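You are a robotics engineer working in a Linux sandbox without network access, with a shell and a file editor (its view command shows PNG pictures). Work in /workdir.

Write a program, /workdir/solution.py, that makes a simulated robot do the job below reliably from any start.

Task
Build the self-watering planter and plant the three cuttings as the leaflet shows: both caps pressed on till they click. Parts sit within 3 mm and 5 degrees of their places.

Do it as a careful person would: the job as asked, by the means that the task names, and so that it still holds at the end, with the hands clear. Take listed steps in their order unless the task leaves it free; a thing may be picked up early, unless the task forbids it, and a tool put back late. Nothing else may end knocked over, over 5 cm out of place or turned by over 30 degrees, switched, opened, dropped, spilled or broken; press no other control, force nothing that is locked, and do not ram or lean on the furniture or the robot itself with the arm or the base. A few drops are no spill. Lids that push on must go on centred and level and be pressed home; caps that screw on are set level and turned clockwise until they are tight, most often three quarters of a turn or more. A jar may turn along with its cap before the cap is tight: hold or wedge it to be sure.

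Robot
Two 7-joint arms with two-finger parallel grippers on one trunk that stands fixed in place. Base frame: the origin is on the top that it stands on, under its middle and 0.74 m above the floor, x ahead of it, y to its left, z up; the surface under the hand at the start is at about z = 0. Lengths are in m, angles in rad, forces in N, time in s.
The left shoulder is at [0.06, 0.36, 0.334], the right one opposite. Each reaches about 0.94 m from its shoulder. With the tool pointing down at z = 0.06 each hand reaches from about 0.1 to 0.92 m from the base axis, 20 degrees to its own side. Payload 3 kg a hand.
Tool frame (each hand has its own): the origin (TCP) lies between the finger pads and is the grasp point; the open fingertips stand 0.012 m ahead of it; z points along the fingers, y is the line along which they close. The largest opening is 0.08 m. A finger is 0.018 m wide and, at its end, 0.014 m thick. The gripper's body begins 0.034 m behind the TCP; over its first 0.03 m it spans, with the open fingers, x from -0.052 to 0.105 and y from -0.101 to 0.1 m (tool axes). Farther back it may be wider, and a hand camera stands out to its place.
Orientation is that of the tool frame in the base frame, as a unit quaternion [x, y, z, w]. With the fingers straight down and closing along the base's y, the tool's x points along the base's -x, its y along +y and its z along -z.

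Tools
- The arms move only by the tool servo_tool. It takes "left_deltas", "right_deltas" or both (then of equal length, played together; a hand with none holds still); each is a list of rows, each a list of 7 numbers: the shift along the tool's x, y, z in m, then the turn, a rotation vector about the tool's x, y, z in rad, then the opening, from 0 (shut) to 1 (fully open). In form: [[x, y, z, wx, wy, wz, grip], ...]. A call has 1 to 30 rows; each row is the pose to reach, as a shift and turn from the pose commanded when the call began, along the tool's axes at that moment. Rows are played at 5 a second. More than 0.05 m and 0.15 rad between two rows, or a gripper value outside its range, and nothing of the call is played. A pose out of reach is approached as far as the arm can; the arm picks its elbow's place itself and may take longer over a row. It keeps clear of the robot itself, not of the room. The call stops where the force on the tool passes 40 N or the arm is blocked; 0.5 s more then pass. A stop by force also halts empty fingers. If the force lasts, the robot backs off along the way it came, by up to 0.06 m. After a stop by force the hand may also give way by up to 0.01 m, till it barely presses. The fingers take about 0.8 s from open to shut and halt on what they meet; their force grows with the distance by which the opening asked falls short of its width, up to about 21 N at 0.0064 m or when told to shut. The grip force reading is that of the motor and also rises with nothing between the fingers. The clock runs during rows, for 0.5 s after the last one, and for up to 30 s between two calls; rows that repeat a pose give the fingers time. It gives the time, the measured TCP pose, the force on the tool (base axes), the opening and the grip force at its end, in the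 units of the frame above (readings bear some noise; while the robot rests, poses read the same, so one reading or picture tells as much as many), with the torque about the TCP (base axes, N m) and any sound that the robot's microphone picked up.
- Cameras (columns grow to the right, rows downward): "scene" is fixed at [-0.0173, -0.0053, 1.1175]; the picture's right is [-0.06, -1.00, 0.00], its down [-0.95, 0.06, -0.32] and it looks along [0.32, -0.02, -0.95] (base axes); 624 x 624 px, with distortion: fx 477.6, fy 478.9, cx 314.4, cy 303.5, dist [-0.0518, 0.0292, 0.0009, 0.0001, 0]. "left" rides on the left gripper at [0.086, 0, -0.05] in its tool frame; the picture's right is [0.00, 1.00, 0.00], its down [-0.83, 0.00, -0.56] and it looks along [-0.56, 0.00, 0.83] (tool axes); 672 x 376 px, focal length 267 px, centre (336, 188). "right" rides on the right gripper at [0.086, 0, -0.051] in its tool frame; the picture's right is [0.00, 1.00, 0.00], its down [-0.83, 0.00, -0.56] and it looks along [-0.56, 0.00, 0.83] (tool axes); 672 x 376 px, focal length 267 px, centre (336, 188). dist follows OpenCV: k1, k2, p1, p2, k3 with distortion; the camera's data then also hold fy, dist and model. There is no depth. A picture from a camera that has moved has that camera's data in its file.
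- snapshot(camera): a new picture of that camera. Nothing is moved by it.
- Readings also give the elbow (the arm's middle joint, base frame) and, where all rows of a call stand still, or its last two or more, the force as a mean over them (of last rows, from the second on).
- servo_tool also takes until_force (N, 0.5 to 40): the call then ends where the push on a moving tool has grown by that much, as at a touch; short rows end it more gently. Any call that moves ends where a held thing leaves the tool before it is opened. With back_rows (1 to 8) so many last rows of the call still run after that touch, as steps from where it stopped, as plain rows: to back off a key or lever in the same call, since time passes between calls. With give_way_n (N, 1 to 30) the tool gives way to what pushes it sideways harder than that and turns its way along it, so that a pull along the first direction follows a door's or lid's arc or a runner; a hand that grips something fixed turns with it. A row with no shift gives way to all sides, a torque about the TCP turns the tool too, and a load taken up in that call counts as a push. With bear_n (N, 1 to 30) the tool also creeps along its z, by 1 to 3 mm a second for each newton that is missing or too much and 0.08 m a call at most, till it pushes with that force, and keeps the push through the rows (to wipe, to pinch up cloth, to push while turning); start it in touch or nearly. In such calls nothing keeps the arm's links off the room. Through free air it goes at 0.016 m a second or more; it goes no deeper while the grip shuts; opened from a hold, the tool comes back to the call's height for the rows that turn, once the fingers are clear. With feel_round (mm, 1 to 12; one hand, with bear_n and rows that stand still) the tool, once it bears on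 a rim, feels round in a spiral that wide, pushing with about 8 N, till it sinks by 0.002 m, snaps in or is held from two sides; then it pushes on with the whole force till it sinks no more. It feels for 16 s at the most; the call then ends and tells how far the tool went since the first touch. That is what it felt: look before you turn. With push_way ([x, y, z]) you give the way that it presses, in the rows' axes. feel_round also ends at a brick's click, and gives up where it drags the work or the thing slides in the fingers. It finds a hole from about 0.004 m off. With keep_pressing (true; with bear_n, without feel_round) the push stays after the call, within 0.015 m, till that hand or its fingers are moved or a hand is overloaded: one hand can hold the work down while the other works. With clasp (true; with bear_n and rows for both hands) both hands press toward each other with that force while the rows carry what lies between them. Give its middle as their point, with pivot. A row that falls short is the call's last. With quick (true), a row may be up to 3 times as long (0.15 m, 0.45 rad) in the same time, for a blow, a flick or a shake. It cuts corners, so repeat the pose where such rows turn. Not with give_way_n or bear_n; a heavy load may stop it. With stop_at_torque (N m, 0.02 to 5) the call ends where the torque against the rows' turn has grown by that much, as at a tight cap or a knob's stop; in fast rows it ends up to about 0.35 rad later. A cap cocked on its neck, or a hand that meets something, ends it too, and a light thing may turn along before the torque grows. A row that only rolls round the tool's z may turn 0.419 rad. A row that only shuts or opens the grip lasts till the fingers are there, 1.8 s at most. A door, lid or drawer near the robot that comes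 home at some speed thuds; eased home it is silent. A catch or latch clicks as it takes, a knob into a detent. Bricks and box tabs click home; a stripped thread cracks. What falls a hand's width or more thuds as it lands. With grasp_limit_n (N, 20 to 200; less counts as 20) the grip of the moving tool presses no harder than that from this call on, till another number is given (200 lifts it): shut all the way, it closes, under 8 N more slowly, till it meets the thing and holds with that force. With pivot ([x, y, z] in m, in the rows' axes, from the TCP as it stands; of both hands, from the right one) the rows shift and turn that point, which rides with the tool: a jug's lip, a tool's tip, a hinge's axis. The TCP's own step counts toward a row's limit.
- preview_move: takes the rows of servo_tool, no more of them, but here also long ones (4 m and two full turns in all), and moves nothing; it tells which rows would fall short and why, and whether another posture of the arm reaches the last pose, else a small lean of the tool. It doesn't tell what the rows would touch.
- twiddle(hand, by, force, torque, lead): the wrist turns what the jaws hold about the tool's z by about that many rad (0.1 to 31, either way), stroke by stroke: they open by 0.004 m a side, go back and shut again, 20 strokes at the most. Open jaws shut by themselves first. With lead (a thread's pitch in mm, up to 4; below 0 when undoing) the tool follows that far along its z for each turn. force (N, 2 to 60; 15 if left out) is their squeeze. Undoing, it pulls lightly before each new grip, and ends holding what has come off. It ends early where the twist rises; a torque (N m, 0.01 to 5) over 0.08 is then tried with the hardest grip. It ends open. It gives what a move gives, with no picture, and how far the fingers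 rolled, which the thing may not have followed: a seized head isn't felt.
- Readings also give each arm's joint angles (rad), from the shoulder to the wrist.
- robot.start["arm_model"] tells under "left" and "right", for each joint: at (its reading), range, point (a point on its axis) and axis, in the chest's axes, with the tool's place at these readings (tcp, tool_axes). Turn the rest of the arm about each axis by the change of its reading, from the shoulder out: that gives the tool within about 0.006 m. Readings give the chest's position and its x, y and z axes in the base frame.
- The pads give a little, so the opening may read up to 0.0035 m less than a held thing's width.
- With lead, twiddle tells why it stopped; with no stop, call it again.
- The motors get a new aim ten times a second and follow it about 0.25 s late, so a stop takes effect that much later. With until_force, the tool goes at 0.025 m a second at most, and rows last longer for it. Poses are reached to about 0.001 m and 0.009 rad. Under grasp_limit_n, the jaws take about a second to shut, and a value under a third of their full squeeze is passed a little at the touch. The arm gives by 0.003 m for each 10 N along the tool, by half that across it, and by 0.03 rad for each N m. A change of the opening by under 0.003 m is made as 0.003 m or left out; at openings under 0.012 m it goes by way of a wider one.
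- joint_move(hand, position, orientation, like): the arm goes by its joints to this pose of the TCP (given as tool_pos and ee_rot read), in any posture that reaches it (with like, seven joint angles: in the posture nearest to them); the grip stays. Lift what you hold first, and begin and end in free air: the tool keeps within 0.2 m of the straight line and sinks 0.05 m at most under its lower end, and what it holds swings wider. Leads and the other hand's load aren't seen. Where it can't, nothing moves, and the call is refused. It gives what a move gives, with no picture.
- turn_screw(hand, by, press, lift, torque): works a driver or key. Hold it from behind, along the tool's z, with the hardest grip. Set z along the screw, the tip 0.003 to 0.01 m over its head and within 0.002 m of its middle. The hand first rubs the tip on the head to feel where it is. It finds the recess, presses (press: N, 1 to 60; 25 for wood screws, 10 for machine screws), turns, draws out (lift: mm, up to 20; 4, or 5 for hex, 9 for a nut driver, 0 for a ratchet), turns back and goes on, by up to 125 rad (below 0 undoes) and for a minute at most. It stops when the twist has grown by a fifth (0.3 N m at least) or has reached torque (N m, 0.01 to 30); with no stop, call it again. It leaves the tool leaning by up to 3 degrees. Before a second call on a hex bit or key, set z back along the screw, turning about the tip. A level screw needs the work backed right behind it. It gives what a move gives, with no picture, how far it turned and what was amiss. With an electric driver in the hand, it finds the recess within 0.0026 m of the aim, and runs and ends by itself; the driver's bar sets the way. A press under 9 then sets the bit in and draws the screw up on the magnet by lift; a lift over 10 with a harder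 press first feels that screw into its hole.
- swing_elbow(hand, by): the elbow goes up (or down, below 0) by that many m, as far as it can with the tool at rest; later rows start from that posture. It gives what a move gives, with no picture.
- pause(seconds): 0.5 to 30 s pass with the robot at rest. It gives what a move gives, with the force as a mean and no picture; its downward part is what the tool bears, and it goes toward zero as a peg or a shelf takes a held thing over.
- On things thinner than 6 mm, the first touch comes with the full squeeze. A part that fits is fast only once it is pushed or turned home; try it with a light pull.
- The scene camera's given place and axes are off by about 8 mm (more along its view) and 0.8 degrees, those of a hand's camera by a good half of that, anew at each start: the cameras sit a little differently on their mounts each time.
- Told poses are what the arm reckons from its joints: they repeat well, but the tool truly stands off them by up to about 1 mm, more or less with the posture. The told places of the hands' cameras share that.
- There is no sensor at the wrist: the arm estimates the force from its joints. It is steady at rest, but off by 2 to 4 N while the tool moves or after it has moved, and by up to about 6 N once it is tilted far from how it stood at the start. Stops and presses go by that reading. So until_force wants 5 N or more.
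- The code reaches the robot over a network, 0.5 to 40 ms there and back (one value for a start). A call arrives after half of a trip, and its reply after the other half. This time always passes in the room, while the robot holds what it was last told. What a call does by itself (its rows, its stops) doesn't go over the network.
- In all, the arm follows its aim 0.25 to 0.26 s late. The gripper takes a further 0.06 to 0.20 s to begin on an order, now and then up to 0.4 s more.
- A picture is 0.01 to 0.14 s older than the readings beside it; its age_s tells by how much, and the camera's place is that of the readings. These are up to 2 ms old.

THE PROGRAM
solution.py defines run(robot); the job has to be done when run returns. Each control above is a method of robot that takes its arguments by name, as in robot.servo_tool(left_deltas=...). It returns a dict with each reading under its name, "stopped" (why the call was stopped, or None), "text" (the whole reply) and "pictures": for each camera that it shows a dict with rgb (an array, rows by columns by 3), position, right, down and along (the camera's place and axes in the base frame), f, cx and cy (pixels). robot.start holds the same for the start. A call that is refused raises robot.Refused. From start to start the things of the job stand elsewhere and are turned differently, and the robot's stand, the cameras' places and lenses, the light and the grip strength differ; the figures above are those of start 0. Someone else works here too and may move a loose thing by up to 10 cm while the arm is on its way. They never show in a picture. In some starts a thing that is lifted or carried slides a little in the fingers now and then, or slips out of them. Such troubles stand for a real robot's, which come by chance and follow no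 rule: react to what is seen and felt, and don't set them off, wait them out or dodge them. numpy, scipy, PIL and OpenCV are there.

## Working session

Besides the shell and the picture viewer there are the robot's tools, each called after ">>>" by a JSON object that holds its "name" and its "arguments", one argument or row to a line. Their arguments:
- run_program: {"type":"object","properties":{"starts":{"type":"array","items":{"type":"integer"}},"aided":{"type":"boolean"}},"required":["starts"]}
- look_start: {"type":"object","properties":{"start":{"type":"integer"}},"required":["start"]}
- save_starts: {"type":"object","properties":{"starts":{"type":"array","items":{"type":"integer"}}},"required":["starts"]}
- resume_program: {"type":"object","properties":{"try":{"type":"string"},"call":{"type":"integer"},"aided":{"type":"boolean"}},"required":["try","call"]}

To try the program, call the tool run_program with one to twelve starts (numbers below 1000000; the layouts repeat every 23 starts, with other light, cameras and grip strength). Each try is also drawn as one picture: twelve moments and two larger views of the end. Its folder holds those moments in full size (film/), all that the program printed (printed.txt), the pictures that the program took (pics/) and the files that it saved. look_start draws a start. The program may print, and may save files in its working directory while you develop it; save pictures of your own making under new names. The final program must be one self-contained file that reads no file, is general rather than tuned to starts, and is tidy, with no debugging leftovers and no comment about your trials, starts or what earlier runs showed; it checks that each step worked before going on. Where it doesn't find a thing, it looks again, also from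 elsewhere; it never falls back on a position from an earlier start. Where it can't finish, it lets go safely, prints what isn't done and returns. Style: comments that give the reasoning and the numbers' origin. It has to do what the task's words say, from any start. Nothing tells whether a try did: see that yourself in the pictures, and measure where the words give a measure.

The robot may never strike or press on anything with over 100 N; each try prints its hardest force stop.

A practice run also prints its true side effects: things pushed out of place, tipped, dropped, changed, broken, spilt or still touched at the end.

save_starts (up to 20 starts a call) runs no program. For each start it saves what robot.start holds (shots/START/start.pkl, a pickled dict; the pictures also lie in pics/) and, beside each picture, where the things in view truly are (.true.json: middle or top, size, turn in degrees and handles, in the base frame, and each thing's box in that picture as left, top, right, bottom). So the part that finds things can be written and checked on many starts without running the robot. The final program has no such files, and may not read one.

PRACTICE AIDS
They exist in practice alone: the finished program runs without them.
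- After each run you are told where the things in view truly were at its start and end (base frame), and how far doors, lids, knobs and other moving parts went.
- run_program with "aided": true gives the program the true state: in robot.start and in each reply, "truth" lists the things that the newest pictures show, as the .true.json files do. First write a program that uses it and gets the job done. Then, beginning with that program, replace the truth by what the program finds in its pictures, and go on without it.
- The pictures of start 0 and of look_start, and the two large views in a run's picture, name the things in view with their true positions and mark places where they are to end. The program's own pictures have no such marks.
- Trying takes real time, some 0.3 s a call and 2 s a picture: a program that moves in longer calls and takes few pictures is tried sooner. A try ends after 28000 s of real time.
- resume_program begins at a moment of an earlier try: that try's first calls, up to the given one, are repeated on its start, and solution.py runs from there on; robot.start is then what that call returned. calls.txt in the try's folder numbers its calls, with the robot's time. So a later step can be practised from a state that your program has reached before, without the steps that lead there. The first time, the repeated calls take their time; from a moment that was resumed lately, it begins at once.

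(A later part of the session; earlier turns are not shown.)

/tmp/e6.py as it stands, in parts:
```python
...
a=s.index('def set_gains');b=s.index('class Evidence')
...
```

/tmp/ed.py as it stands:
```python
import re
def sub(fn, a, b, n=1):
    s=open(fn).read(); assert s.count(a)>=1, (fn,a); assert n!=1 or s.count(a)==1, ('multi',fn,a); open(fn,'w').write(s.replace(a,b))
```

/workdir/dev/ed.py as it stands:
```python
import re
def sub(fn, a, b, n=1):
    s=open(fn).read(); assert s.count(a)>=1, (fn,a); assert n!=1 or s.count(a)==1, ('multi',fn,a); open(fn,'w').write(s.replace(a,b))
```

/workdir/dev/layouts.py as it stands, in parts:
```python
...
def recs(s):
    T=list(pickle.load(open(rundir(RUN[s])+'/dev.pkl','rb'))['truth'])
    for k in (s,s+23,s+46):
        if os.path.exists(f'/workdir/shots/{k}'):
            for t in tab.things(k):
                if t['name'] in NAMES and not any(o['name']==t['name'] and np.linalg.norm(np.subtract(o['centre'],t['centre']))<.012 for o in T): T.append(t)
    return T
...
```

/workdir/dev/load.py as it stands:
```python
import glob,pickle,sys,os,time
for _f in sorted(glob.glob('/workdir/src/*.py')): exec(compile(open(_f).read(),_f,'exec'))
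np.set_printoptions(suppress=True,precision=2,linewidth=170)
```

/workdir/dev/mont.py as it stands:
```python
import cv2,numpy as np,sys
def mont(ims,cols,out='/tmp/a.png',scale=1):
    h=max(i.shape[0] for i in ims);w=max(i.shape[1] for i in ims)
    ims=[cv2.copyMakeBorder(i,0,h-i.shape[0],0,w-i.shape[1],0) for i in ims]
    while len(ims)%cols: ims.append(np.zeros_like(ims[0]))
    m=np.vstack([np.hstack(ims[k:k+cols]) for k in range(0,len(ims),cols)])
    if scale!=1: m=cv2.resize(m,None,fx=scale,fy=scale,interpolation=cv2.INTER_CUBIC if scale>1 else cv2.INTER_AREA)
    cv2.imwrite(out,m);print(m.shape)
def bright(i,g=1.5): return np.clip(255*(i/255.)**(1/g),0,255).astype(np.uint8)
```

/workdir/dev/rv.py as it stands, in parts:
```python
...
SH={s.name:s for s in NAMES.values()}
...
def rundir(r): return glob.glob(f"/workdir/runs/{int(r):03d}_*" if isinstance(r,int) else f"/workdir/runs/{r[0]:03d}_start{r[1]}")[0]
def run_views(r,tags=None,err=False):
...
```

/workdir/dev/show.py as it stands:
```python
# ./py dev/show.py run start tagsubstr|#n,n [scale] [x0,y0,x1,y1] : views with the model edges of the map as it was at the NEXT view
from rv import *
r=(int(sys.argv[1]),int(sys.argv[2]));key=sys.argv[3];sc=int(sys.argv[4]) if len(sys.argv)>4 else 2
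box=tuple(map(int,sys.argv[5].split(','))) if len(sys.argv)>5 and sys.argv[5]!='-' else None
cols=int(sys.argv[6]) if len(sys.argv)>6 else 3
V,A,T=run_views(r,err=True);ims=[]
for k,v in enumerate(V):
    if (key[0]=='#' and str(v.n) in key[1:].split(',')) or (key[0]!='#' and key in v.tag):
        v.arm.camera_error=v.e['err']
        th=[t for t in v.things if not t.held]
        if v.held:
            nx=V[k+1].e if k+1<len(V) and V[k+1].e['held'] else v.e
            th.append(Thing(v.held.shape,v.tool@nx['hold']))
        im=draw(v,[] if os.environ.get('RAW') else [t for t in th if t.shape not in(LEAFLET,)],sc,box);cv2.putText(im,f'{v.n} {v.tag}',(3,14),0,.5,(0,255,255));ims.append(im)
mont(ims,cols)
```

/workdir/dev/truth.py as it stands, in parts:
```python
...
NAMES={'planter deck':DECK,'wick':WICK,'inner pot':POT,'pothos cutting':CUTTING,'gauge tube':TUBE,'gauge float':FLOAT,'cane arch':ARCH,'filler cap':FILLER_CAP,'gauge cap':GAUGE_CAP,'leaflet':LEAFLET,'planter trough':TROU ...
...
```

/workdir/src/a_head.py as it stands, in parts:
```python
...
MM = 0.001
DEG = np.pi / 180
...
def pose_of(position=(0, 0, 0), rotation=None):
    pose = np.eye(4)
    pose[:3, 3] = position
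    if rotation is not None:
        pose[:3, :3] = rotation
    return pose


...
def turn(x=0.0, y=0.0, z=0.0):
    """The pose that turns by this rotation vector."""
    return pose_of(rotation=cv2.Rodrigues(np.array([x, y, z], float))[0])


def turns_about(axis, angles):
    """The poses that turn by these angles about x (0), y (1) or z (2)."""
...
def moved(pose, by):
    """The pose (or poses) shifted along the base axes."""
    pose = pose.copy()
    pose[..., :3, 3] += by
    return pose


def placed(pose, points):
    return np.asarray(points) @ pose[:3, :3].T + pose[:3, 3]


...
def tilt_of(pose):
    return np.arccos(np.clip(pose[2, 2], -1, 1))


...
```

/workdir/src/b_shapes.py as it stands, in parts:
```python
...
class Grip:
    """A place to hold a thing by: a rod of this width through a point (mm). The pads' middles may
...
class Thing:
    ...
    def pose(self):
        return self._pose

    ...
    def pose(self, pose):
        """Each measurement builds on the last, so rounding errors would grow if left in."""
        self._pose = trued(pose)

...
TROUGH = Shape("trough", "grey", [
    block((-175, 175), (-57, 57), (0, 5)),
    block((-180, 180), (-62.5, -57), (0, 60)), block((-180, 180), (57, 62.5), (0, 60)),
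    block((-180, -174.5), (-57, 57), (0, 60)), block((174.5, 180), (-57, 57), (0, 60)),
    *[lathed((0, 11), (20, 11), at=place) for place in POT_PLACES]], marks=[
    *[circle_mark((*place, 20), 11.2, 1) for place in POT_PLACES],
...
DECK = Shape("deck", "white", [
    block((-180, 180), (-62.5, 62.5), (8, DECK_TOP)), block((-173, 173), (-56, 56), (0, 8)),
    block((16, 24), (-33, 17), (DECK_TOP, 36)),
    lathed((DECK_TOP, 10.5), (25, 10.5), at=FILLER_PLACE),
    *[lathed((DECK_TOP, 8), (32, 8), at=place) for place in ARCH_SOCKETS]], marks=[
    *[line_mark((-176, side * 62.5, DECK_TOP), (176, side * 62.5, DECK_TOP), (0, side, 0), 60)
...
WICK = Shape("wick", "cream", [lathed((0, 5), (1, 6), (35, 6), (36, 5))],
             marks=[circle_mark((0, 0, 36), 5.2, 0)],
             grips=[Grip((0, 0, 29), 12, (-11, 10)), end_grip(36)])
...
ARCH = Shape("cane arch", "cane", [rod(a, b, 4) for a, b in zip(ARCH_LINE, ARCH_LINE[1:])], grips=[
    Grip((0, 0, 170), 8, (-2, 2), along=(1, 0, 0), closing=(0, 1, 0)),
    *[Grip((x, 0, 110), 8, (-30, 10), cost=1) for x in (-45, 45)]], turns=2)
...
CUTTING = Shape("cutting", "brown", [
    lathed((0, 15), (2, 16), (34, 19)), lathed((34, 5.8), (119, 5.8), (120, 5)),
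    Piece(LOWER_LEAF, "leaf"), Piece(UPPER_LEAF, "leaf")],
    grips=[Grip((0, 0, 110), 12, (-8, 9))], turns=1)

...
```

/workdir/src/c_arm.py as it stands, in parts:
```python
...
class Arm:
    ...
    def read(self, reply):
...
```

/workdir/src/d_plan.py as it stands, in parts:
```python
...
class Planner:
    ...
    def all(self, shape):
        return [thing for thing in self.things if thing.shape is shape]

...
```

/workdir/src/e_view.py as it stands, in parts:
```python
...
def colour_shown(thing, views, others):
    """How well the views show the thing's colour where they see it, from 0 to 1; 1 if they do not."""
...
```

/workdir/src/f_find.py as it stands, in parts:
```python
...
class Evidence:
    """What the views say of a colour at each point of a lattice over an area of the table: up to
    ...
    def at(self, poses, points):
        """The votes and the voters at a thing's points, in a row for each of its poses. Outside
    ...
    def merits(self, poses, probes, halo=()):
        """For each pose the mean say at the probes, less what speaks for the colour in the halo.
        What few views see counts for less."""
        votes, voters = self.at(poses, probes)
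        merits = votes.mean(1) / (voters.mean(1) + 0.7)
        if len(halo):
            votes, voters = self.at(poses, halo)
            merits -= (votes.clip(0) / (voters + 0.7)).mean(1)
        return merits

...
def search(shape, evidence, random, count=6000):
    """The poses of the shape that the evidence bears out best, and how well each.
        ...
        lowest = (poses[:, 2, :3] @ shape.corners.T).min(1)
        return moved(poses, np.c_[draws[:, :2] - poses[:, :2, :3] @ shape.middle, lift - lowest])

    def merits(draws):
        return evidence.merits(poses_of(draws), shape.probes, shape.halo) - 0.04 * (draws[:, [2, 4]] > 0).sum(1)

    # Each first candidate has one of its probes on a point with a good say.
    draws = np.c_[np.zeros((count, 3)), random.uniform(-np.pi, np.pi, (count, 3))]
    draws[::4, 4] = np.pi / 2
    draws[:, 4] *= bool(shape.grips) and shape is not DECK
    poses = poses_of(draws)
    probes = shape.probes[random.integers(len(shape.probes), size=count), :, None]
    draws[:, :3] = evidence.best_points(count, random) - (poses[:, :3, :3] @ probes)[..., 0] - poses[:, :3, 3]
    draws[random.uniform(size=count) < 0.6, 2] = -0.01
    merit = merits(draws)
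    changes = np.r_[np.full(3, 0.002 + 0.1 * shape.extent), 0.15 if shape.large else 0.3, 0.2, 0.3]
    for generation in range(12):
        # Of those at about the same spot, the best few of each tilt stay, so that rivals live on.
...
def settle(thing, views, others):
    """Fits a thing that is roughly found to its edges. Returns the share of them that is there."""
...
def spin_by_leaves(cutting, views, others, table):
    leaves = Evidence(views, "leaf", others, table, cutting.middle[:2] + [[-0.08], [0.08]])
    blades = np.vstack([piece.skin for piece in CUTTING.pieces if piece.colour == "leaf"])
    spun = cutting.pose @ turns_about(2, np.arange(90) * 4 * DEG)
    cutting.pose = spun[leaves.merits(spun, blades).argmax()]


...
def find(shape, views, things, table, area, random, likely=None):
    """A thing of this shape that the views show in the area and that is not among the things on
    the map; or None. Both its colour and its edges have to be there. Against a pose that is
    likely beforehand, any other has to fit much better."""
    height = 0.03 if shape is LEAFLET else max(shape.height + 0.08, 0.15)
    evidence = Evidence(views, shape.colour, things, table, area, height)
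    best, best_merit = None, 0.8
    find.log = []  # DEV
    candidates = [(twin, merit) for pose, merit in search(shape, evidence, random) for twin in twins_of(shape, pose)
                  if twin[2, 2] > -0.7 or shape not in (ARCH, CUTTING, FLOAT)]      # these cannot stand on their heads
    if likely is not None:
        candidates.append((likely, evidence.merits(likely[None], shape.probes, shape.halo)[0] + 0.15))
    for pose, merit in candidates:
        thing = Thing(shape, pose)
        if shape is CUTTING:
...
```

```bash
cd /workdir && for s in 11; do echo "== $s"; grep "DROP\|TROUBLE\|GIVE\|inspect \|\] find \|STOP\|PLAN" runs/032_start$s/log.txt | grep -v "slipped out\|left the tool" | awk '/DROP/{p=1} p' | cut -c1-170 | head -90; done; grep "DROP\|TROUBLE\|GIVE\|inspect \|\] find \|STOP\|PLAN" runs/032_start5/log.txt | awk '/#1215/{p=1} p' | head -8 | cut -c1-200
```

```text
== 11
[342s #229] DROP wick [409.8  57.9 102.4]
[372s #252] find wick None None  None
[457s #321] find wick [432.  43.  22.] False 1.21/0.18@431,42,22/0 1.20/0.18@431,42,22/0 [ 1.  -0.3  0.4] tilt 0.0/0
[492s #345] inspect wick 5 [421.  45.  25.] 1.41/0.23@421,45,25/136 1.39/0.29@431,42,21/0 [-10.    2.1   3.3] tilt 136.3/0
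[492s #345] PLAN wick right [ 400.7 -423.5   18. ] g 0 p6y-44 p6y111 0.12 True
[546s #373] STOP servo_tool stopped in row 3 (right hand): it sank and bears again, or is held from two sides; the commanded pose is now the measured one
[554s #378] PLAN wick right [ 336.1 -447.    18. ] g 0 p18y-36 p18y78 0.53 True
[611s #409] PLAN pot left [425.6  51.9  20. ] g 0 p9y-4 p9y34 0.03 [482. 611.   0.]
[666s #440] PLAN wick left [421.   45.1  25.3] g 0 p-14y-12 p33y-95 11.76 [460.3 113.1   6. ]
[703s #445] TROUBLE something is not where it was
[722s #462] find wick None None  None
[809s #532] find wick [476. 613.  24.] False 1.32/0.15@476,612,23/53 1.14/0.18@492,606,21/0 [-15.7   6.6   1.8] tilt 53.1/0
[832s #549] inspect wick 5 [492. 607.  23.] 1.50/0.28@492,606,22/0 1.46/0.27@492,606,22/0 [0.1 0.9 0.7] tilt 0.0/0
[832s #549] PLAN pot left [483.3 609.6  20. ] g 0 p1y77 p1y12 0.02 [462. 131.   0.]
[875s #577] PLAN wick left [492.1 606.9  22.7] g 0 p6y-119 p6y-74 0.14 True
[886s #584] TROUBLE something is not where it was
[907s #603] find wick None None  None
[1039s #697] find wick None None  None
[1118s #757] find wick [463. 123.  22.] False 1.27/0.14@462,122,22/0 1.20/0.14@462,122,22/179 [-0.   0.7  0. ] tilt 0.0/0
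[1145s #778] inspect wick 5 [465. 124.  22.] 1.49/0.27@464,123,22/170 1.49/0.27@463,121,22/0 [1.9 1.6 0.3] tilt 170.7/0
[1145s #778] PLAN pot left [463.3 131.   20. ] g 0 p8y-25 p8y109 0.05 [482. 611.   0.]
[1198s #807] PLAN gauge tube right [ 505.6 -229.    47.5] g 0 p2y151 p2y75 0.15 [464.9  99.3   4. ]
[1317s #873] inspect gauge tube 5 [462.  52.  48.] 2.24/0.68@461,51,47/0 1.99/0.57@461,51,47/0 [ 1.   1.  -0.5] tilt 0.0/0
[1344s #894] inspect wick 5 None  [178.  -38.   -3.7] tilt 170.7/0
[1450s #972] find wick [488. 619.  21.] False 1.11/0.15@488,619,21/0 1.11/0.15@488,619,21/179 [ 0.4  1.3 -0.9] tilt 0.0/0
[1471s #990] inspect wick 5 [481. 615.  23.] 1.24/0.14@480,615,23/145 1.23/0.21@488,618,21/0 [-7.5 -2.5  1.5] tilt 145.8/0
[1471s #990] PLAN pot left [482.2 611.6  20. ] g 0 p6y-131 p6y-34 0.13 [462. 151.   0.]
[1524s #1023] PLAN wick left [480.5 615.5  23.5] g 0 p-23y19 p33y-27 6.58 [478.1 582.9   6. ]
[1561s #1028] TROUBLE something is not where it was
[1581s #1045] find wick None None  None
[1679s #1116] find wick [454. 159.  22.] False 1.21/0.12@453,158,22/0 1.12/0.12@453,158,22/179 [-0.4  0.7  0. ] tilt 0.0/0
[1710s #1139] inspect wick 5 [454. 159.  22.] 1.53/0.29@454,158,22/179 1.52/0.30@454,157,21/0 [0.3 0.6 0. ] tilt 180.0/0
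[1710s #1139] PLAN pot left [462. 152.  20.] g 0 p1y-115 p1y-104 0.04 [482. 611.   0.]
[1782s #1185] find wick None None  None
[1884s #1260] find wick [471. 615.  22.] False 1.21/0.14@471,615,21/0 1.15/0.14@471,615,22/179 [-0.5  0.4 -0.1] tilt 0.0/0
[1909s #1281] inspect wick 5 [473. 605.  22.] 1.45/0.26@473,604,21/32 1.42/0.26@472,607,23/146 [  1.1 -10.2  -0.3] tilt 32.8/0
[1909s #1281] PLAN pot left [481.3 611.1  20. ] g 0 p1y-55 p1y-98 0.02 [462. 151.   0.]
[1954s #1309] PLAN wick left [473.1 604.8  21.7] g 0 p30y71 p-4y-156 0.25 True
[1962s #1314] TROUBLE something is not where it was
[1985s #1333] find wick None None  None
[2084s #1406] find wick None None  None
[2161s #1466] find wick [462. 145.  26.] False 1.25/0.15@461,145,25/49 1.22/0.17@457,160,22/0 [  3.9 -14.6   3.6] tilt 49.4/0
[2188s #1486] inspect wick 5 [458. 160.  22.] 1.50/0.27@458,159,22/179 1.49/0.27@458,160,21/0 [ 0.1 -0.1  0. ] tilt 180.0/0
[2188s #1486] PLAN pot left [462.  151.4  20. ] g 0 p2y-140 p2y-27 0.16 [482. 611.   0.]
[2266s #1535] find wick None None  None
[2348s #1601] find wick [476. 603.  21.] True 1.31/0.18@476,603,20/0 1.31/0.18@475,604,21/179 [ 1.4  0.4 -1. ] tilt 0.0/0
[2348s #1601] PLAN pot left [482.6 610.3  20. ] g 0 p13y-71 p13y50 0.10 [462. 151.   0.]
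[2394s #1630] PLAN wick left [476.4 603.4  21. ] g 0 p1y-141 p1y-148 0.19 True
[2407s #1638] TROUBLE something is not where it was
[2425s #1655] find wick None None  None
[2540s #1739] find wick [472. 149.  22.] True 1.43/0.21@471,148,21/0 1.40/0.20@471,148,21/0 [ 0.8 -0.1 -0.3] tilt 0.0/0
[2540s #1739] PLAN pot left [462.2 150.3  20. ] g 0 p-2y-138 p-2y-64 0.33 [482. 611.   0.]
[2612s #1784] find wick None None  None
[2681s #1841] find wick None None  None
[2759s #1904] find wick [489. 621.  22.] False 1.28/0.16@488,620,22/0 1.27/0.15@488,620,22/0 [1.8 0.5 0.4] tilt 0.0/0
[2789s #1926] inspect wick 5 [488. 621.  22.] 1.49/0.30@487,620,22/0 1.47/0.29@487,620,22/0 [0.8 0.7 0.3] tilt 0.0/0
[2789s #1926] PLAN pot left [483.4 611.5  20. ] g 0 p-6y-139 p-6y-152 0.42 [462. 151.   0.]
[2853s #1971] find wick None None  None
[2945s #2040] find wick [469. 160.  22.] False 1.21/0.14@468,160,22/0 1.17/0.14@468,160,22/179 [-0.3  1.3  0.4] tilt 0.0/0
[2983s #2067] inspect wick 5 [469. 159.  23.] 1.44/0.27@469,159,22/0 1.36/0.24@469,159,22/0 [0.3 0.4 0.7] tilt 0.0/0
[2983s #2067] PLAN pot left [463.  151.6  20. ] g 0 p30y82 p30y153 0.35 [482. 611.   0.]
[3051s #2112] find wick None None  None
[3152s #2187] find wick None None  None
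[3241s #2253] find wick [478. 619.  24.] False 1.38/0.21@478,618,23/179 1.38/0.21@478,618,22/0 [1.2 0.8 1.8] tilt 179.9/0
[3267s #2273] inspect wick 5 [479. 620.  22.] 1.50/0.27@479,619,22/171 1.44/0.27@477,618,22/0 [2.1 1.7 0.3] tilt 171.8/0
[3267s #2273] PLAN pot left [483.4 610.7  20. ] g 0 p22y69 p22y134 0.42 [462. 151.   0.]
[3310s #2301] PLAN wick left [479.1 619.7  22.3] g 0 p53y45 p-29y124 11.85 [472.2 576.2   6. ]
[3349s #2308] GIVE UP wick something is not where it was
[3349s #2308] TROUBLE something is not where it was
[3370s #2327] find wick None None  None
[3455s #2395] find wick [452. 151.  22.] True 1.35/0.22@452,150,21/0 1.32/0.20@452,150,21/0 [ 0.1  0.9 -0.3] tilt 0.0/0
[3455s #2395] PLAN deck left [420.2 406.5  18. ] g 0 p2y92 p2y0 0.04 True
[3497s #2415] DROP deck [421.4 381.4  98.1]
[3519s #2433] find deck [422. 382.  18.] True 2.14/0.56@421,381,18/0 1.54/0.56@421,381,18/0 [ 0.7 -0.4  0. ] tilt 0.0/0 yaw -5.2/-5.0
[3519s #2433] PLAN deck left [421.7 381.6  18. ] g 0 p1y-95 p1y-180 0.13 True
[3566s #2467] PLAN filler cap left [411.3 257.9  10. ] g 0 p19y43 p19y-105 0.25 True
[3591s #2484] DROP filler cap [395.6  74.7 116.7]
[3617s #2504] find filler cap [397.  42.  10.] True 2.16/0.66@397,42,10/0 2.14/0.65@397,42,10/0 [0.1 0.1 0. ] tilt 0.0/0
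[3617s #2504] PLAN filler cap left [397.1  42.1  10. ] g 0 p-11y166 p-11y-123 2.10 True
[3689s #2548] PLAN pot left [462.3 151.4  20. ] g 0 p28y-59 p28y-12 0.78 True
[3733s #2578] PLAN pot right [175.4  41.8  20. ] g 0 p3y173 p3y94 0.64 True
[3801s #2627] find wick None None  None
[3898s #2701] find wick None None  None
[4008s #2781] find wick None None  None
[4093s #2846] find wick [283. 207.  62.] True 1.42/0.21@282,206,62/0 1.40/0.21@282,206,62/0 [ 1.  -0.1  0.5] tilt 0.0/0
[4093s #2846] PLAN pot right [500.1 -84.4  20. ] g 0 p5y11 p5y121 0.28 True
[4121s #2863] DROP pot [382.6   4.6 116.8]
[4144s #2881] find pot [534.  10.  20.] True 1.86/0.45@534,10,20/0 1.38/0.43@532,8,33/153 [0.2 1.1 0. ] tilt 0.0/0
[4144s #2881] PLAN pot right [534.2  10.1  20. ] g 0 p-6y10 p-6y52 1.02 True
[4195s #2913] PLAN gauge tube left [462.   52.   47.5] g 0 p-0y-23 p-0y158 0.30 True
[1948s #1215] inspect cutting 5 [453.  31.  15.] 1.42/0.35@453,31,14/98 0.74/0.28@414,15,60/0 [-1.7  2.2 -1.1] tilt 98.9/99 yaw -67.2/-68.0
[1948s #1215] PLAN cutting left [453.3  31.2  14.9] g 0 p10y20 p10y54 21.90 [427.5  65.8  24.2]
[2019s #1245] PLAN cutting right [463.8 114.3  14.9] g 0 p-30y-124 p70y-172 14.84 True
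[2119s #1281] STOP servo_tool stopped in row 20 (right hand): the force on the tool passed its limit at 44 N (the readings are from after the stop); the commanded pose is
[2119s #1281] TROUBLE the right hand was stopped: stopped in row 20 (right hand): the force on the tool passed its limit at 44 N (the readings are from after the stop); the commanded pose is now the m
[2190s #1330] inspect cutting 5 [389. -21.  19.] 1.36/0.34@388,-21,19/89 0.84/0.32@407,16,60/0 [-0.  -0.3 -1.7] tilt 89.4/89 yaw 157.5/157.0
[2190s #1330] TROUBLE no grip is to be had on the cutting
[2257s #1360] inspect cutting 5 [308. 140.  54.] 1.05/0.41@307,139,54/43 1.04/0.38@296,122,62/109 [ 14.7  10.5 -34.9] tilt 43.0/80 yaw -145.5/-83.0
```

```bash
cd /workdir && ./py - <<'E'
import pickle
for s,lo,hi in ((7,467,490),(3,947,990),(5,1109,1160),(4,809,880)):
    d=pickle.load(open(f'runs/032_start{s}/dev.pkl','rb'))
    print(s,[(v['n'],v['tag']) for v in d['views'] if lo<=v['n']<=hi])
E
```

```text
7 [(474, 'near deck'), (477, 'near deck'), (480, 'near deck'), (484, 'near deck')]
3 [(954, 'near cane arch'), (957, 'near cane arch'), (960, 'near cane arch'), (963, 'near cane arch'), (966, 'inspect cane arch'), (970, 'inspect cane arch'), (974, 'inspect cane arch'), (979, 'inspect cane arch'), (982, 'inspect cane arch'), (987, 'pick cane arch'), (989, 'pick cane arch')]
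5 [(1115, 'near cutting'), (1119, 'near cutting'), (1125, 'near cutting'), (1128, 'near cutting'), (1133, 'inspect cutting'), (1136, 'inspect cutting'), (1145, 'inspect cutting'), (1148, 'inspect cutting'), (1155, 'inspect cutting')]
4 [(818, 'near cutting'), (822, 'near cutting'), (832, 'near cutting'), (838, 'near cutting'), (843, 'inspect cutting'), (849, 'inspect cutting'), (856, 'inspect cutting'), (868, 'inspect cutting'), (875, 'inspect cutting')]
```

```bash
cd /workdir && RAW=1 ./py dev/show.py 32 7 '#474,477,484' 1 && cp /tmp/a.png /tmp/a1.png && RAW=1 ./py dev/show.py 32 3 '#954,957,963' 1 && cp /tmp/a.png /tmp/a2.png && RAW=1 ./py dev/show.py 32 5 '#1119,1133,1145' 1 && ./py -c "
import cv2,numpy as np
cv2.imwrite('/tmp/a.png',np.vstack([cv2.imread('/tmp/%s.png'%n) for n in ('a1','a2','a')]))"
```

```text
(376, 2016, 3)
(376, 2016, 3)
(376, 2016, 3)
```

View /tmp/a.png

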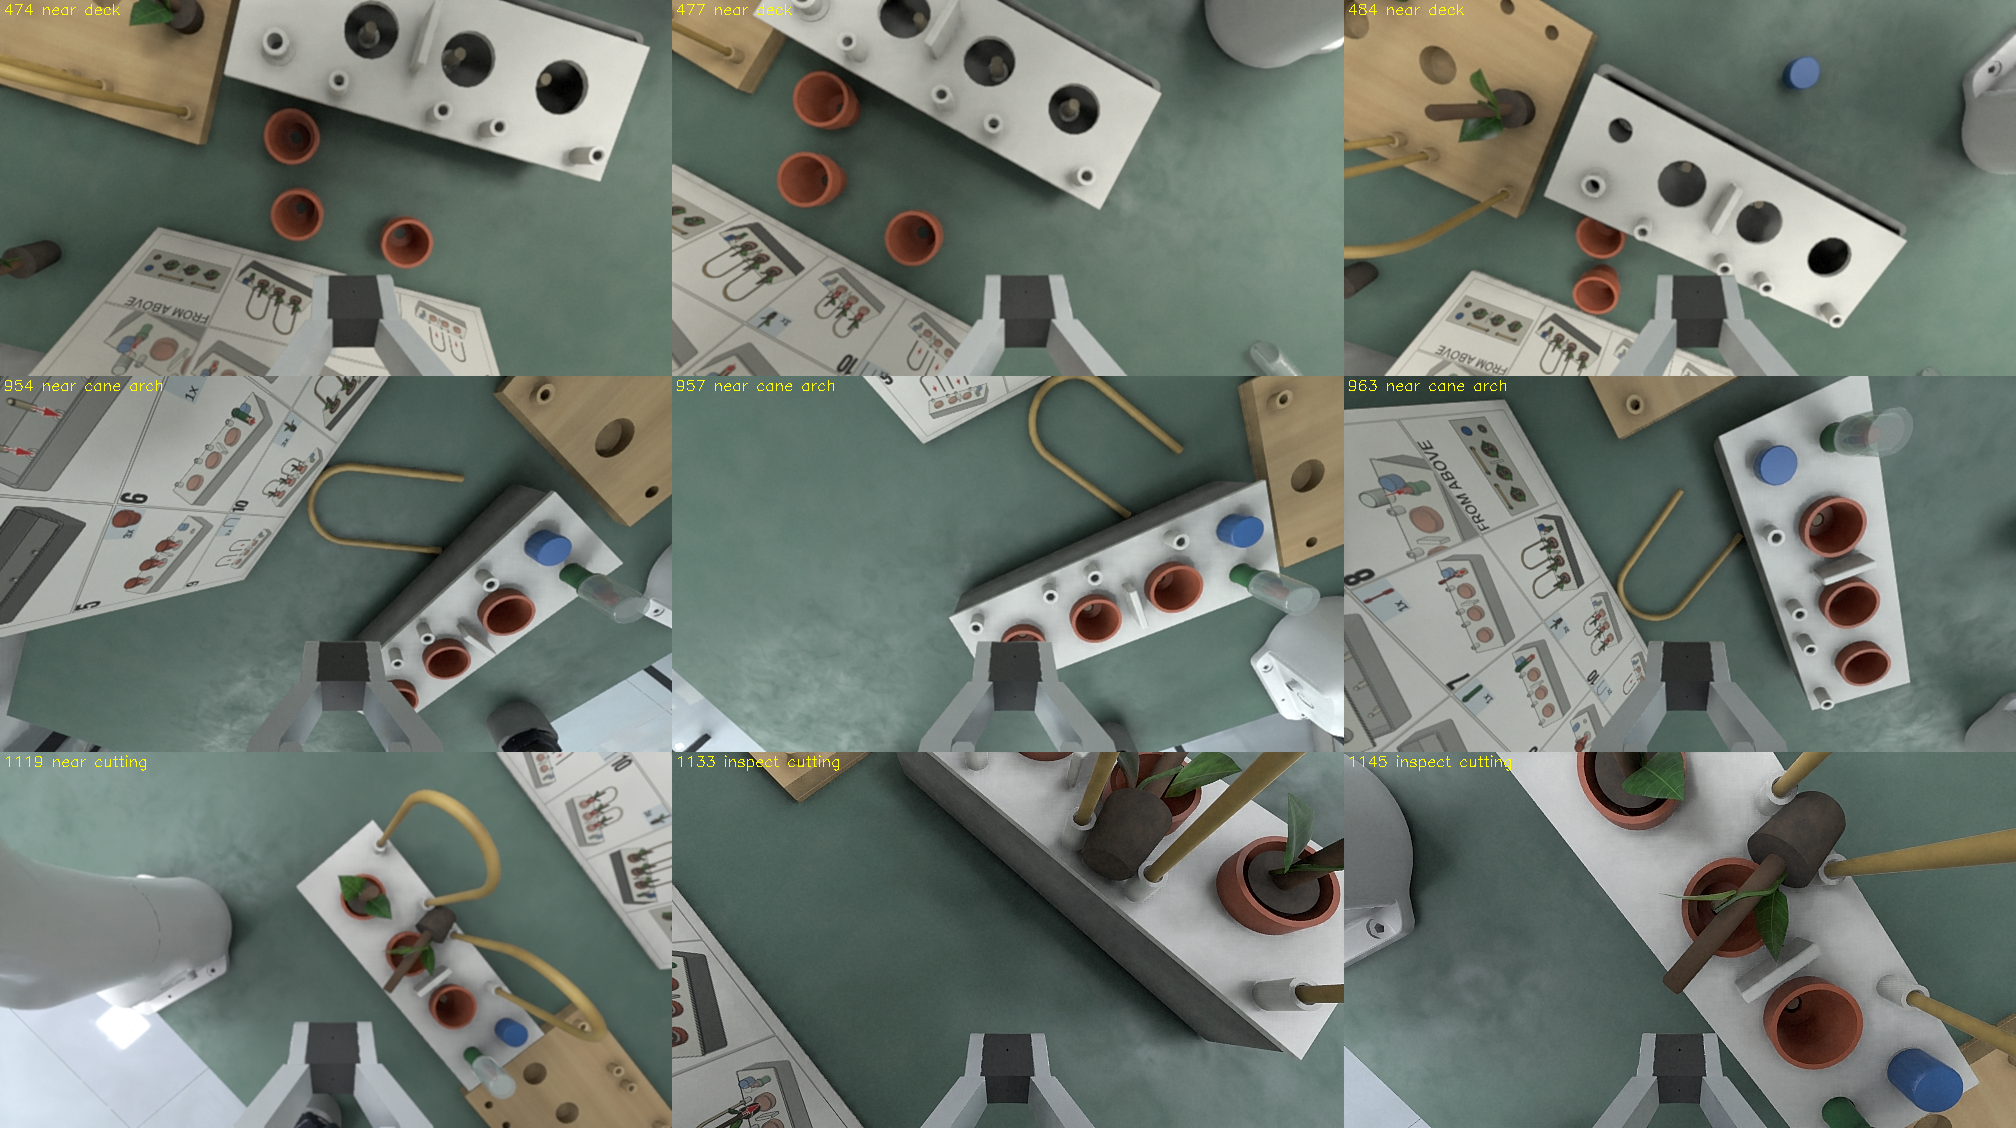

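```bash
cd /workdir && cat dev/truth.py; ./py - <<'E'
import pickle
for s,n,name in ((7,474,'deck'),(3,954,'arch'),(5,1145,'cutting')):
    d=pickle.load(open(f'runs/032_start{s}/dev.pkl','rb'))
    v=[v for v in d['views'] if v['n']==n][0]
    for t in v['truth']:
        if name in t['name']: print(t)
E
```

```text
# truth records -> Things (needs the solution's names in its globals)
NAMES={'planter deck':DECK,'wick':WICK,'inner pot':POT,'pothos cutting':CUTTING,'gauge tube':TUBE,'gauge float':FLOAT,'cane arch':ARCH,'filler cap':FILLER_CAP,'gauge cap':GAUGE_CAP,'leaflet':LEAFLET,'planter trough':TROUGH,'parts board':BOARD}
def thing_of(t):
    sh=NAMES[t['name']];c=np.array(t['centre'],float)
    if sh in(LEAFLET,BOARD,TROUGH): return Thing(sh,pose_of([c[0],c[1],0])@turn(z=t['yaw']*DEG))
    if sh is WICK and t['tilt']>80: t=dict(t,yaw=t['yaw']+90)
    return Thing(sh,pose_of(c)@turn(z=t['yaw']*DEG)@turn(y=t['tilt']*DEG)@pose_of(-sh.middle))
{'name': 'planter deck', 'centre': [0.307, 0.1, 0.075], 'size': [0.36, 0.125, 0.036], 'yaw': -90.0, 'tilt': 4, 'foot_top_z': [0.053, 0.097]}
{'name': 'cane arch', 'centre': [0.462, -0.162, 0.004], 'size': [0.1, 0.008, 0.175], 'yaw': 120.0, 'tilt': 90, 'foot_top_z': [0.0, 0.008]}
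{'name': 'cane arch', 'centre': [0.415, -0.508, 0.092], 'size': [0.1, 0.008, 0.175], 'yaw': -90.0, 'tilt': 0, 'foot_top_z': [0.005, 0.18]}
{'name': 'pothos cutting', 'centre': [0.284, 0.216, 0.104], 'size': [0.074, 0.04, 0.12], 'yaw': -90.0, 'tilt': 0, 'foot_top_z': [0.044, 0.164]}
{'name': 'pothos cutting', 'centre': [0.358, -0.42, 0.06], 'size': [0.074, 0.04, 0.12], 'yaw': -168.0, 'tilt': 0, 'foot_top_z': [0.0, 0.12]}
{'name': 'pothos cutting', 'centre': [0.291, 0.127, 0.089], 'size': [0.074, 0.04, 0.12], 'yaw': -82.0, 'tilt': 80, 'foot_top_z': [0.05, 0.128]}
```

```bash
cd /workdir && cat > dev/t_drop.py <<'E'
# benchmark: finding dropped things.  ./py dev/t_drop.py [name filter]
from rv import *
import itertools,re
def table_of(run):
    tb=[l for l in open(rundir(run)+'/log.txt') if '] table' in l][0]
    return np.array(tb.split('table')[1].strip(' []\n').split(),float).reshape(2,2)*MM
def cases(run,most=2):
    V,A,T=run_views(run,err=True);table=table_of(run);count={};groups=[]
    for v in V:
        if groups and groups[-1][0].tag==v.tag and len(groups[-1])<(4 if v.tag[:4]=='near' else 7 if 'gauge cap' in v.tag else 5): groups[-1].append(v)
        else: groups.append([v])
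    seen=[];dropped=set()
    for vs in groups:
        kind,_,name=vs[0].tag.partition(' ')
        if kind=='near': dropped.add(name)
        if kind not in('near','inspect') or name not in dropped: continue
        sh=SH[name];recs={}
        for v in vs:
            for t in v.truth or []:
                if NAMES.get(t['name']) is sh: recs[tuple(t['centre'])]=t
        things=[t for t in vs[-1].things if not t.held]
        same=[t for t in things if t.shape is sh]
        if kind=='inspect':      # the one looked at is the one nearest to the cameras' mean
            c=np.mean([v.pose[:3,3] for v in vs],0);me=min(same,key=lambda t:np.linalg.norm((t.middle-c)[:2]));things.remove(me);same.remove(me)
        free=[t for t in recs.values() if all(np.linalg.norm(o.middle-t['centre'])>.012 for o in same)]
        if len(free)!=1: continue
        t=free[0];key=(kind,name,tuple(np.round(t['centre'],2)))
        if seen.count(key)>=most: continue
        seen.append(key);c=np.array(t['centre'])
        if kind=='inspect' and np.linalg.norm((me.middle-c)[:2])>.06: continue
        area=c[:2]+np.array([[-1],[1]])*(sh.extent+(.03 if kind=='inspect' else .2))
        yield vs,sh,things,table,area,t
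def runs():
    for d in sorted(glob.glob('/workdir/runs/0[2-9]*_start*')):
        if os.path.exists(d+'/log.txt') and 'slipped out' in open(d+'/log.txt').read():
            m=re.search(r'(\d+)_start(\d+)',d);yield int(m[1]),int(m[2])
if __name__=='__main__':
    good=bad=0;t0=time.time()
    for run in runs():
        if run in((32,11),) or run[0]<int(os.environ.get('FROM',0)): continue
        for vs,sh,things,table,area,t in cases(run):
            if len(sys.argv)>1 and not any(a in sh.name for a in sys.argv[1:]): continue
            f=find(sh,vs,things,table,area,np.random.default_rng(int(os.environ.get('SEED',0))))
            d=f and np.linalg.norm(f.middle-t['centre'])/MM;dt=f and abs(tilt_of(f.pose)/DEG-t['tilt'])
            if f and sh is WICK: dt=min(dt,abs(180-tilt_of(f.pose)/DEG-t['tilt']))
            ok=bool(f) and (d<5 and dt<8 or vs[0].tag[:4]=='near' and not f.sure and d<25)
            good+=ok;bad+=not ok
            if not ok or os.environ.get('ALL'): print('ok ' if ok else 'BAD',run,vs[0].n,vs[0].tag,t['centre'],t['tilt'],f and (round(d),round(dt),f.sure),' '.join('%.2f/%.2f@%d,%d,%d/%d' % l for l in sorted(find.log, reverse=True)[:2]),flush=True)
    print(good,'good',bad,'bad',round(time.time()-t0),'s')
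E
export OMP_NUM_THREADS=1; ./py dev/t_drop.py 2>&1 | tail -40
```

```text
Traceback (most recent call last):
  File "/workdir/dev/t_drop.py", line 41, in <module>
    for vs,sh,things,table,area,t in cases(run):
                                     ~~~~~^^^^^
  File "/workdir/dev/t_drop.py", line 19, in cases
    for t in v.truth or []:
             ^^^^^^^
AttributeError: 'View' object has no attribute 'truth'
```

```bash
cd /workdir && sed -i "s/for t in v.truth or \[\]/for t in v.e['truth'] or []/" dev/t_drop.py; export OMP_NUM_THREADS=1; timeout 560 ./py dev/t_drop.py 2>&1 | tail -40
```

```text
BAD (22, 10) 708 near gauge cap [0.379, 1.537, -0.725] 90 None 
BAD (24, 33) 444 near deck [0.602, 0.395, 0.02] 175 (10, 175, np.True_) 1.22/0.49@595,393,27/0 1.12/0.49@597,390,18/0
BAD (32, 2) 239 inspect wick [0.294, 0.247, 0.014] 90 (2, 16, np.False_) 1.59/0.55@293,245,12/74 1.58/0.55@293,245,10/105
BAD (32, 2) 777 near gauge float [0.27, 0.035, 0.118] 0 (68, 0, True) 1.35/0.39@269,34,49/0 1.11/0.26@269,34,49/0
BAD (32, 3) 954 near cane arch [0.462, -0.162, 0.004] 90 (152, 1, np.False_) 1.28/0.22@310,-145,9/89 0.98/0.18@415,-188,4/90
BAD (32, 4) 939 near cutting [0.285, 0.124, 0.104] 0 (44, 0, np.False_) 1.00/0.26@279,125,60/0 0.89/0.16@280,160,42/130
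BAD (32, 5) 1115 near cutting [0.291, 0.127, 0.089] 80 (48, 80, np.False_) 1.17/0.39@327,138,60/0 1.10/0.36@318,148,58/33
BAD (32, 5) 1133 inspect cutting [0.291, 0.127, 0.089] 80 (51, 80, False) 1.31/0.48@330,138,60/0 1.15/0.42@316,119,53/43
BAD (32, 5) 1334 inspect cutting [0.293, 0.129, 0.089] 80 (41, 35, np.False_) 1.05/0.41@305,144,52/45 1.04/0.35@294,129,71/102
BAD (32, 7) 474 near deck [0.307, 0.1, 0.075] 4 None 
53 good 10 bad 107 s
```

```bash
cd /workdir && cat > /tmp/t3.py <<'E'
from t_drop import *
from scipy.optimize import minimize
def best_near(sh,ev,t,rnd):
    c=np.array(t['centre']);n=3000
    P=turns_about(2,rnd.uniform(0,7,n))@turns_about(1,t['tilt']*DEG+rnd.normal(size=n)*.02)@turns_about(2,rnd.uniform(0,7,n))
    if sh is ARCH and t['tilt']==90: P=turns_about(2,rnd.uniform(0,7,n))@turn(x=np.pi/2)
    if sh is DECK: P=turn(z=t['yaw']*DEG)@turns_about(0,rnd.normal(size=n)*.05)
    P=moved(P@pose_of(-sh.middle),c+rnd.normal(size=(n,3))*.001)
    m=ev.merits(P,sh.probes,sh.halo);return P[m.argmax()],m.max()
for run,ns in (((32,2),(777,)),((32,3),(954,)),((32,4),(939,)),((32,5),(1115,1133,1334)),((32,7),(474,))):
    for vs,sh,things,table,area,t in cases(run):
        if vs[0].n not in ns: continue
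        ev=Evidence(vs,sh.colour,things,table,area,max(sh.height+.08,.15));rnd=np.random.default_rng(0)
        p,m=best_near(sh,ev,t,rnd);th=Thing(sh,p)
        if sh is CUTTING: spin_by_leaves(th,vs,things,table)
        v,w=ev.at(p[None],sh.probes)
        s=settle(th,vs,things)
        print(run,vs[0].n,sh.name,'truth merit %.2f'%m,'perprobe %.2f'%(v/(w+.7)).mean(),'no halo %.2f'%ev.merits(p[None],sh.probes)[0],'support %.2f'%s,(th.middle-t['centre'])/MM,round(tilt_of(th.pose)/DEG),'colour %.2f'%colour_shown(th,vs,things))
        for p,m in search(sh,ev,rnd):
            v,w=ev.at(p[None],sh.probes);print('     cand %.2f perprobe %.2f'%(m,(v/(w+.7)).mean()),(placed(p,sh.middle)/MM).round(),round(tilt_of(p)/DEG))
E
export OMP_NUM_THREADS=1; ./py /tmp/t3.py
```

```text
(32, 2) 777 gauge float truth merit 0.38 perprobe 0.39 no halo 0.39 support 0.81 [-0.16 -0.36  0.71] 0 colour 0.65
     cand 0.39 perprobe 0.21 [270.  34.  52.] 0
     cand 0.26 perprobe 0.19 [271.  36.  53.] 178
(32, 3) 954 cane arch truth merit 0.44 perprobe 0.55 no halo 0.55 support 0.79 [-0.36 -0.    0.51] 90 colour 0.74
     cand 0.21 perprobe 0.17 [ 383. -207.    5.] 90
     cand 0.13 perprobe 0.03 [ 534. -224.    9.] 91
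(32, 4) 939 cutting truth merit 0.26 perprobe 0.14 no halo 0.27 support 0.76 [ 0.95  1.47 -0.9 ] 0 colour 0.66
     cand 0.26 perprobe 0.09 [276. 123.  60.] 0
     cand 0.19 perprobe 0.10 [285.  91.  45.] 134
     cand 0.17 perprobe 0.06 [298. 101.  58.] 35
     cand 0.15 perprobe 0.09 [294. 155.  44.] 132
     cand 0.13 perprobe 0.14 [283. 131.  60.] 180
(32, 5) 1115 cutting truth merit 0.26 perprobe 0.41 no halo 0.41 support 0.83 [-1.55  2.16  1.9 ] 80 colour 0.79
     cand 0.39 perprobe 0.14 [332. 138.  60.] 0
     cand 0.37 perprobe 0.39 [337. 151.  56.] 153
     cand 0.36 perprobe 0.15 [319. 154.  59.] 32
     cand 0.25 perprobe 0.36 [292. 134.  68.] 105
(32, 5) 1133 cutting truth merit 0.34 perprobe 0.55 no halo 0.56 support 0.78 [-0.24  1.35  1.87] 80 colour 0.87
     cand 0.48 perprobe 0.16 [332. 136.  60.] 0
     cand 0.42 perprobe 0.16 [321. 114.  55.] 42
     cand 0.38 perprobe 0.45 [339. 155.  54.] 149
     cand 0.34 perprobe 0.42 [296. 126.  68.] 102
(32, 5) 1334 cutting truth merit 0.39 perprobe 0.49 no halo 0.52 support 0.64 [-1.21  2.06  0.39] 80 colour 0.82
     cand 0.41 perprobe 0.43 [314. 120.  48.] 139
     cand 0.40 perprobe 0.16 [308. 135.  55.] 42
     cand 0.39 perprobe 0.13 [333. 140.  60.] 0
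     cand 0.35 perprobe 0.44 [294. 126.  70.] 105
(32, 7) 474 deck truth merit 0.10 perprobe 0.10 no halo 0.11 support 0.80 [0.49 1.14 0.62] 4 colour 0.66
```

```bash
cd /workdir && cat dev/t_find.py; cat dev/layouts.py
```

```text
from offline import *
def rep(t,P,log):
    log=sorted(log,reverse=True);L=' '.join('%.2f/%.2f@%d,%d,%d/%d'%l for l in log[:2])
    if t is None: return f'NONE {L}'
    u=min(P.all(t.shape),key=lambda u:np.linalg.norm(u.middle-t.middle));d=(t.middle-u.middle)/MM;ax=np.arccos(np.clip(t.pose[:3,2]@u.pose[:3,2],-1,1))/DEG
    if t.shape is WICK: ax=min(ax,180-ax)
    y=wrapped((yaw_of(t.pose)-yaw_of(u.pose))*t.shape.turns)/max(t.shape.turns,1)/DEG if t.shape.turns else wrapped(yaw_of(t.pose)-yaw_of(u.pose))/DEG*(not t.shape.grips)
    bad=np.abs(d).max()>(4 if t.shape not in(LEAFLET,GAUGE_CAP) else 12) or (ax>5 and t.shape is not GAUGE_CAP) or abs(y)>3 or log[0][0]<1.2
    ST.setdefault(t.shape.name,[]).append([*d,ax,y,*log[0][:2]])
    return f"{t.shape.name}{(u.middle/MM).round()} d{d.round(1)} ax{ax:.0f} y{y:.1f} {L}" if bad else None
ST={}
for s in map(int,sys.argv[1:]):
    V,A,_=run_views(RUN[s]);P=world(s);T=P.things;t0=time.time();rnd=np.random.default_rng(0);out=[]
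    S=[v for v in V if v.tag=='survey']
    for a in A.values(): set_gains(a,[v for v in S if v.arm is a])
    tb=table_edges(S);tb[0,0]=-.03;known=[]
    p,m=next(search(TROUGH,Evidence(S,'grey',[],tb,tb,.07),rnd));tr=Thing(TROUGH,p);r=calibrate(tr,[v for v in V if v.tag=='calib'])
    known=[tr];out.append(rep(tr,P,[(r+.4,m,0,0,0,0)]))
    for sh in(BOARD,DECK,LEAFLET,ARCH,ARCH,POT,POT,POT,TUBE,FLOAT,FILLER_CAP,CUTTING,CUTTING,CUTTING,WICK,WICK,WICK,GAUGE_CAP):
        t=find(sh,V,known,tb,tb,rnd);r=rep(t,P,find.log);out.append(r and (sh.name+' '+r if t is None else r))
        if t: known.append(t)
    if os.environ.get('GHOST'): out.append('ghosts '+' '.join('%.2f/%.2f@%d,%d,%d/%d'%max(find.log) if [find(sh,V,known,tb,tb,rnd)] and find.log else '-' for sh in(FILLER_CAP,CUTTING,WICK,GAUGE_CAP)))
    print(s,f'{time.time()-t0:.0f}s','\n   '.join(filter(None,out)),flush=True)
pickle.dump(ST,open(f'/tmp/st{sys.argv[1]}.pkl','wb'))
# merged truth per layout
from rv import *
sys.path.insert(0,'/workdir');import tab
RUN={s:((10,1) if s==1 else (12,s) if s==9 or s>12 else (11,s)) for s in range(23)}
def recs(s):
    T=list(pickle.load(open(rundir(RUN[s])+'/dev.pkl','rb'))['truth'])
    for k in (s,s+23,s+46):
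        if os.path.exists(f'/workdir/shots/{k}'):
            for t in tab.things(k):
                if t['name'] in NAMES and not any(o['name']==t['name'] and np.linalg.norm(np.subtract(o['centre'],t['centre']))<.012 for o in T): T.append(t)
    return T
if __name__=='__main__':
    from collections import Counter
    want={'planter deck':1,'wick':3,'inner pot':3,'pothos cutting':3,'gauge tube':1,'gauge float':1,'cane arch':2,'filler cap':1,'gauge cap':1,'leaflet':1,'planter trough':1,'parts board':1}
    for s in range(23):
        T=recs(s);c=Counter(t['name'] for t in T)
        print(s,len(T),{k:c[k]-v for k,v in want.items() if c[k]!=v},[(t['name'],t['tilt']) for t in T if t['tilt']>2 and t['name']!='gauge cap'])
```

```bash
cd /workdir && export OMP_NUM_THREADS=1; cp -r src bak/src_1230; time (GHOST=1 ./py dev/t_find.py $(seq 0 22) > /tmp/find_old.txt 2>&1); cut -c1-200 /tmp/find_old.txt | head -90
```

```text
Still running in the background as job /tmp/bash_jobs.1000/7295086b13a5 (pid 26777).
```

```bash
cd /workdir && cat > /tmp/e3.py <<'E'
from ed import sub
F='/workdir/src/f_find.py'
sub(F,'''        What few views see counts for less."""
        votes, voters = self.at(poses, probes)
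        merits = votes.mean(1) / (voters.mean(1) + 0.7)
''','''        What few views see counts for less. Only upright things stand in holes, so for any other
        pose what no view sees counts against it."""
        votes, voters = self.at(poses, probes)
        merits = (votes / (voters + 0.7) - 0.4 * (voters < 0.5) * (poses[:, 2, 2:3] < 0.98)).mean(1)
''')
sub(F,'''    draws[::4, 4] = np.pi / 2
''','''    draws[::4, 4:6 if shape is ARCH else 5] = np.pi / 2       # on its side; an arch then lies flat
''')
sub(F,'''    evidence = Evidence(views, shape.colour, things, table, area, height)
''','''    # In a dim picture the deck could pass for the trough that it covers.
    behind = [thing for thing in things if (shape, thing.shape) != (DECK, TROUGH)]
    evidence = Evidence(views, shape.colour, behind, table, area, height)
''')
sub('/workdir/src/b_shapes.py','''grips=[Grip((0, 0, 110), 12, (-8, 9))], turns=1)''','''grips=[Grip((0, 0, 110), 12, (-8, 9)), Grip((0, 0, 24), 37, (-8, 6), cost=2)], turns=1)''')
E
./py /tmp/e3.py
```

```text
(no output)
```

```bash
cd /workdir && cut -c1-220 /tmp/find_old.txt | head -90
```

```text
0 91s ghosts - - - 0.57/0.19@0,173,19/0
1 95s gauge cap[113. 641.  15.] d[285.3  19.5   4. ] ax90 y0.0 1.04/0.22@398,660,19/0 1.02/0.26@114,642,24/41
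   ghosts - - - 1.00/0.25@112,644,28/32
2 91s ghosts - - - 0.70/0.14@285,484,15/90
3 82s ghosts - - - 0.60/0.14@24,56,19/0
4 87s leaflet[665.  70. 132.] d[-21.2 -12.9   0. ] ax0 y2.3 2.08/0.71@643,57,132/0
   filler cap[ 96. 238.  10.] d[ 1.7 -3.6  5.3] ax22 y0.0 1.86/0.63@97,234,15/22 1.76/0.63@98,234,14/157
   wick[ 112. -235.   18.] d[-5.4 -5.8  0.6] ax22 y0.0 1.88/0.61@106,-240,18/21 1.80/0.61@106,-240,18/157
   ghosts - - - 0.80/0.19@264,459,15/89
5 77s ghosts - - - 0.55/0.15@6,181,24/34
6 82s ghosts - - - 0.86/0.17@213,386,24/34
7 84s wick[ 145. -268.   18.] d[-3.2 -1.9  0.7] ax19 y-0.0 1.81/0.57@141,-269,18/18 1.75/0.54@141,-269,18/18
   ghosts - - - 0.78/0.15@266,383,15/89
8 83s ghosts - - - 0.70/0.21@-9,62,19/0
9 79s cutting[   4. -564.   60.] d[ -6.5 -11.   -2.9] ax1 y-131.5 1.11/0.13@-2,-574,57/0 0.84/0.21@25,-540,37/123
   ghosts - - - -
10 78s filler cap[150. 670.  10.] d[ 2.  -1.3  5.5] ax23 y0.0 1.87/0.56@151,668,15/23 1.86/0.48@149,672,10/0
   ghosts - - - 0.91/0.19@17,689,23/52
```

```bash
cd /workdir && kill -- -$(cat /tmp/bash_jobs.1000/7295086b13a5/pid); export OMP_NUM_THREADS=1; for s in 0 1; do SEED=$s ./py dev/t_drop.py 2>&1 | tail -40; done
```

```text
BAD (22, 10) 708 near gauge cap [0.379, 1.537, -0.725] 90 None 
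BAD (24, 33) 444 near deck [0.602, 0.395, 0.02] 175 (7, 175, np.True_) 1.15/0.49@597,390,18/0 1.11/0.49@597,390,18/0
BAD (32, 4) 939 near cutting [0.285, 0.124, 0.104] 0 (28, 0, np.False_) 0.87/0.16@287,125,131/0
BAD (32, 5) 487 near pot [0.285, 0.123, 0.074] 41 (8, 41, True) 1.76/0.58@284,130,71/0 1.71/0.58@285,126,83/178
59 good 4 bad 105 s
BAD (22, 10) 708 near gauge cap [0.379, 1.537, -0.725] 90 None 
BAD (24, 33) 444 near deck [0.602, 0.395, 0.02] 175 (7, 175, np.True_) 1.15/0.49@597,390,18/0 1.11/0.49@597,390,18/0
BAD (32, 3) 954 near cane arch [0.462, -0.162, 0.004] 90 None 
BAD (32, 4) 939 near cutting [0.285, 0.124, 0.104] 0 (28, 0, np.False_) 0.84/0.15@287,125,131/0
BAD (32, 5) 487 near pot [0.285, 0.123, 0.074] 41 (8, 41, True) 1.74/0.58@284,130,71/0 1.70/0.58@285,126,83/178
BAD (32, 7) 474 near deck [0.307, 0.1, 0.075] 4 (40, 4, np.True_) 0.81/0.26@307,139,70/0 0.78/0.26@307,152,71/0
57 good 6 bad 94 s
```

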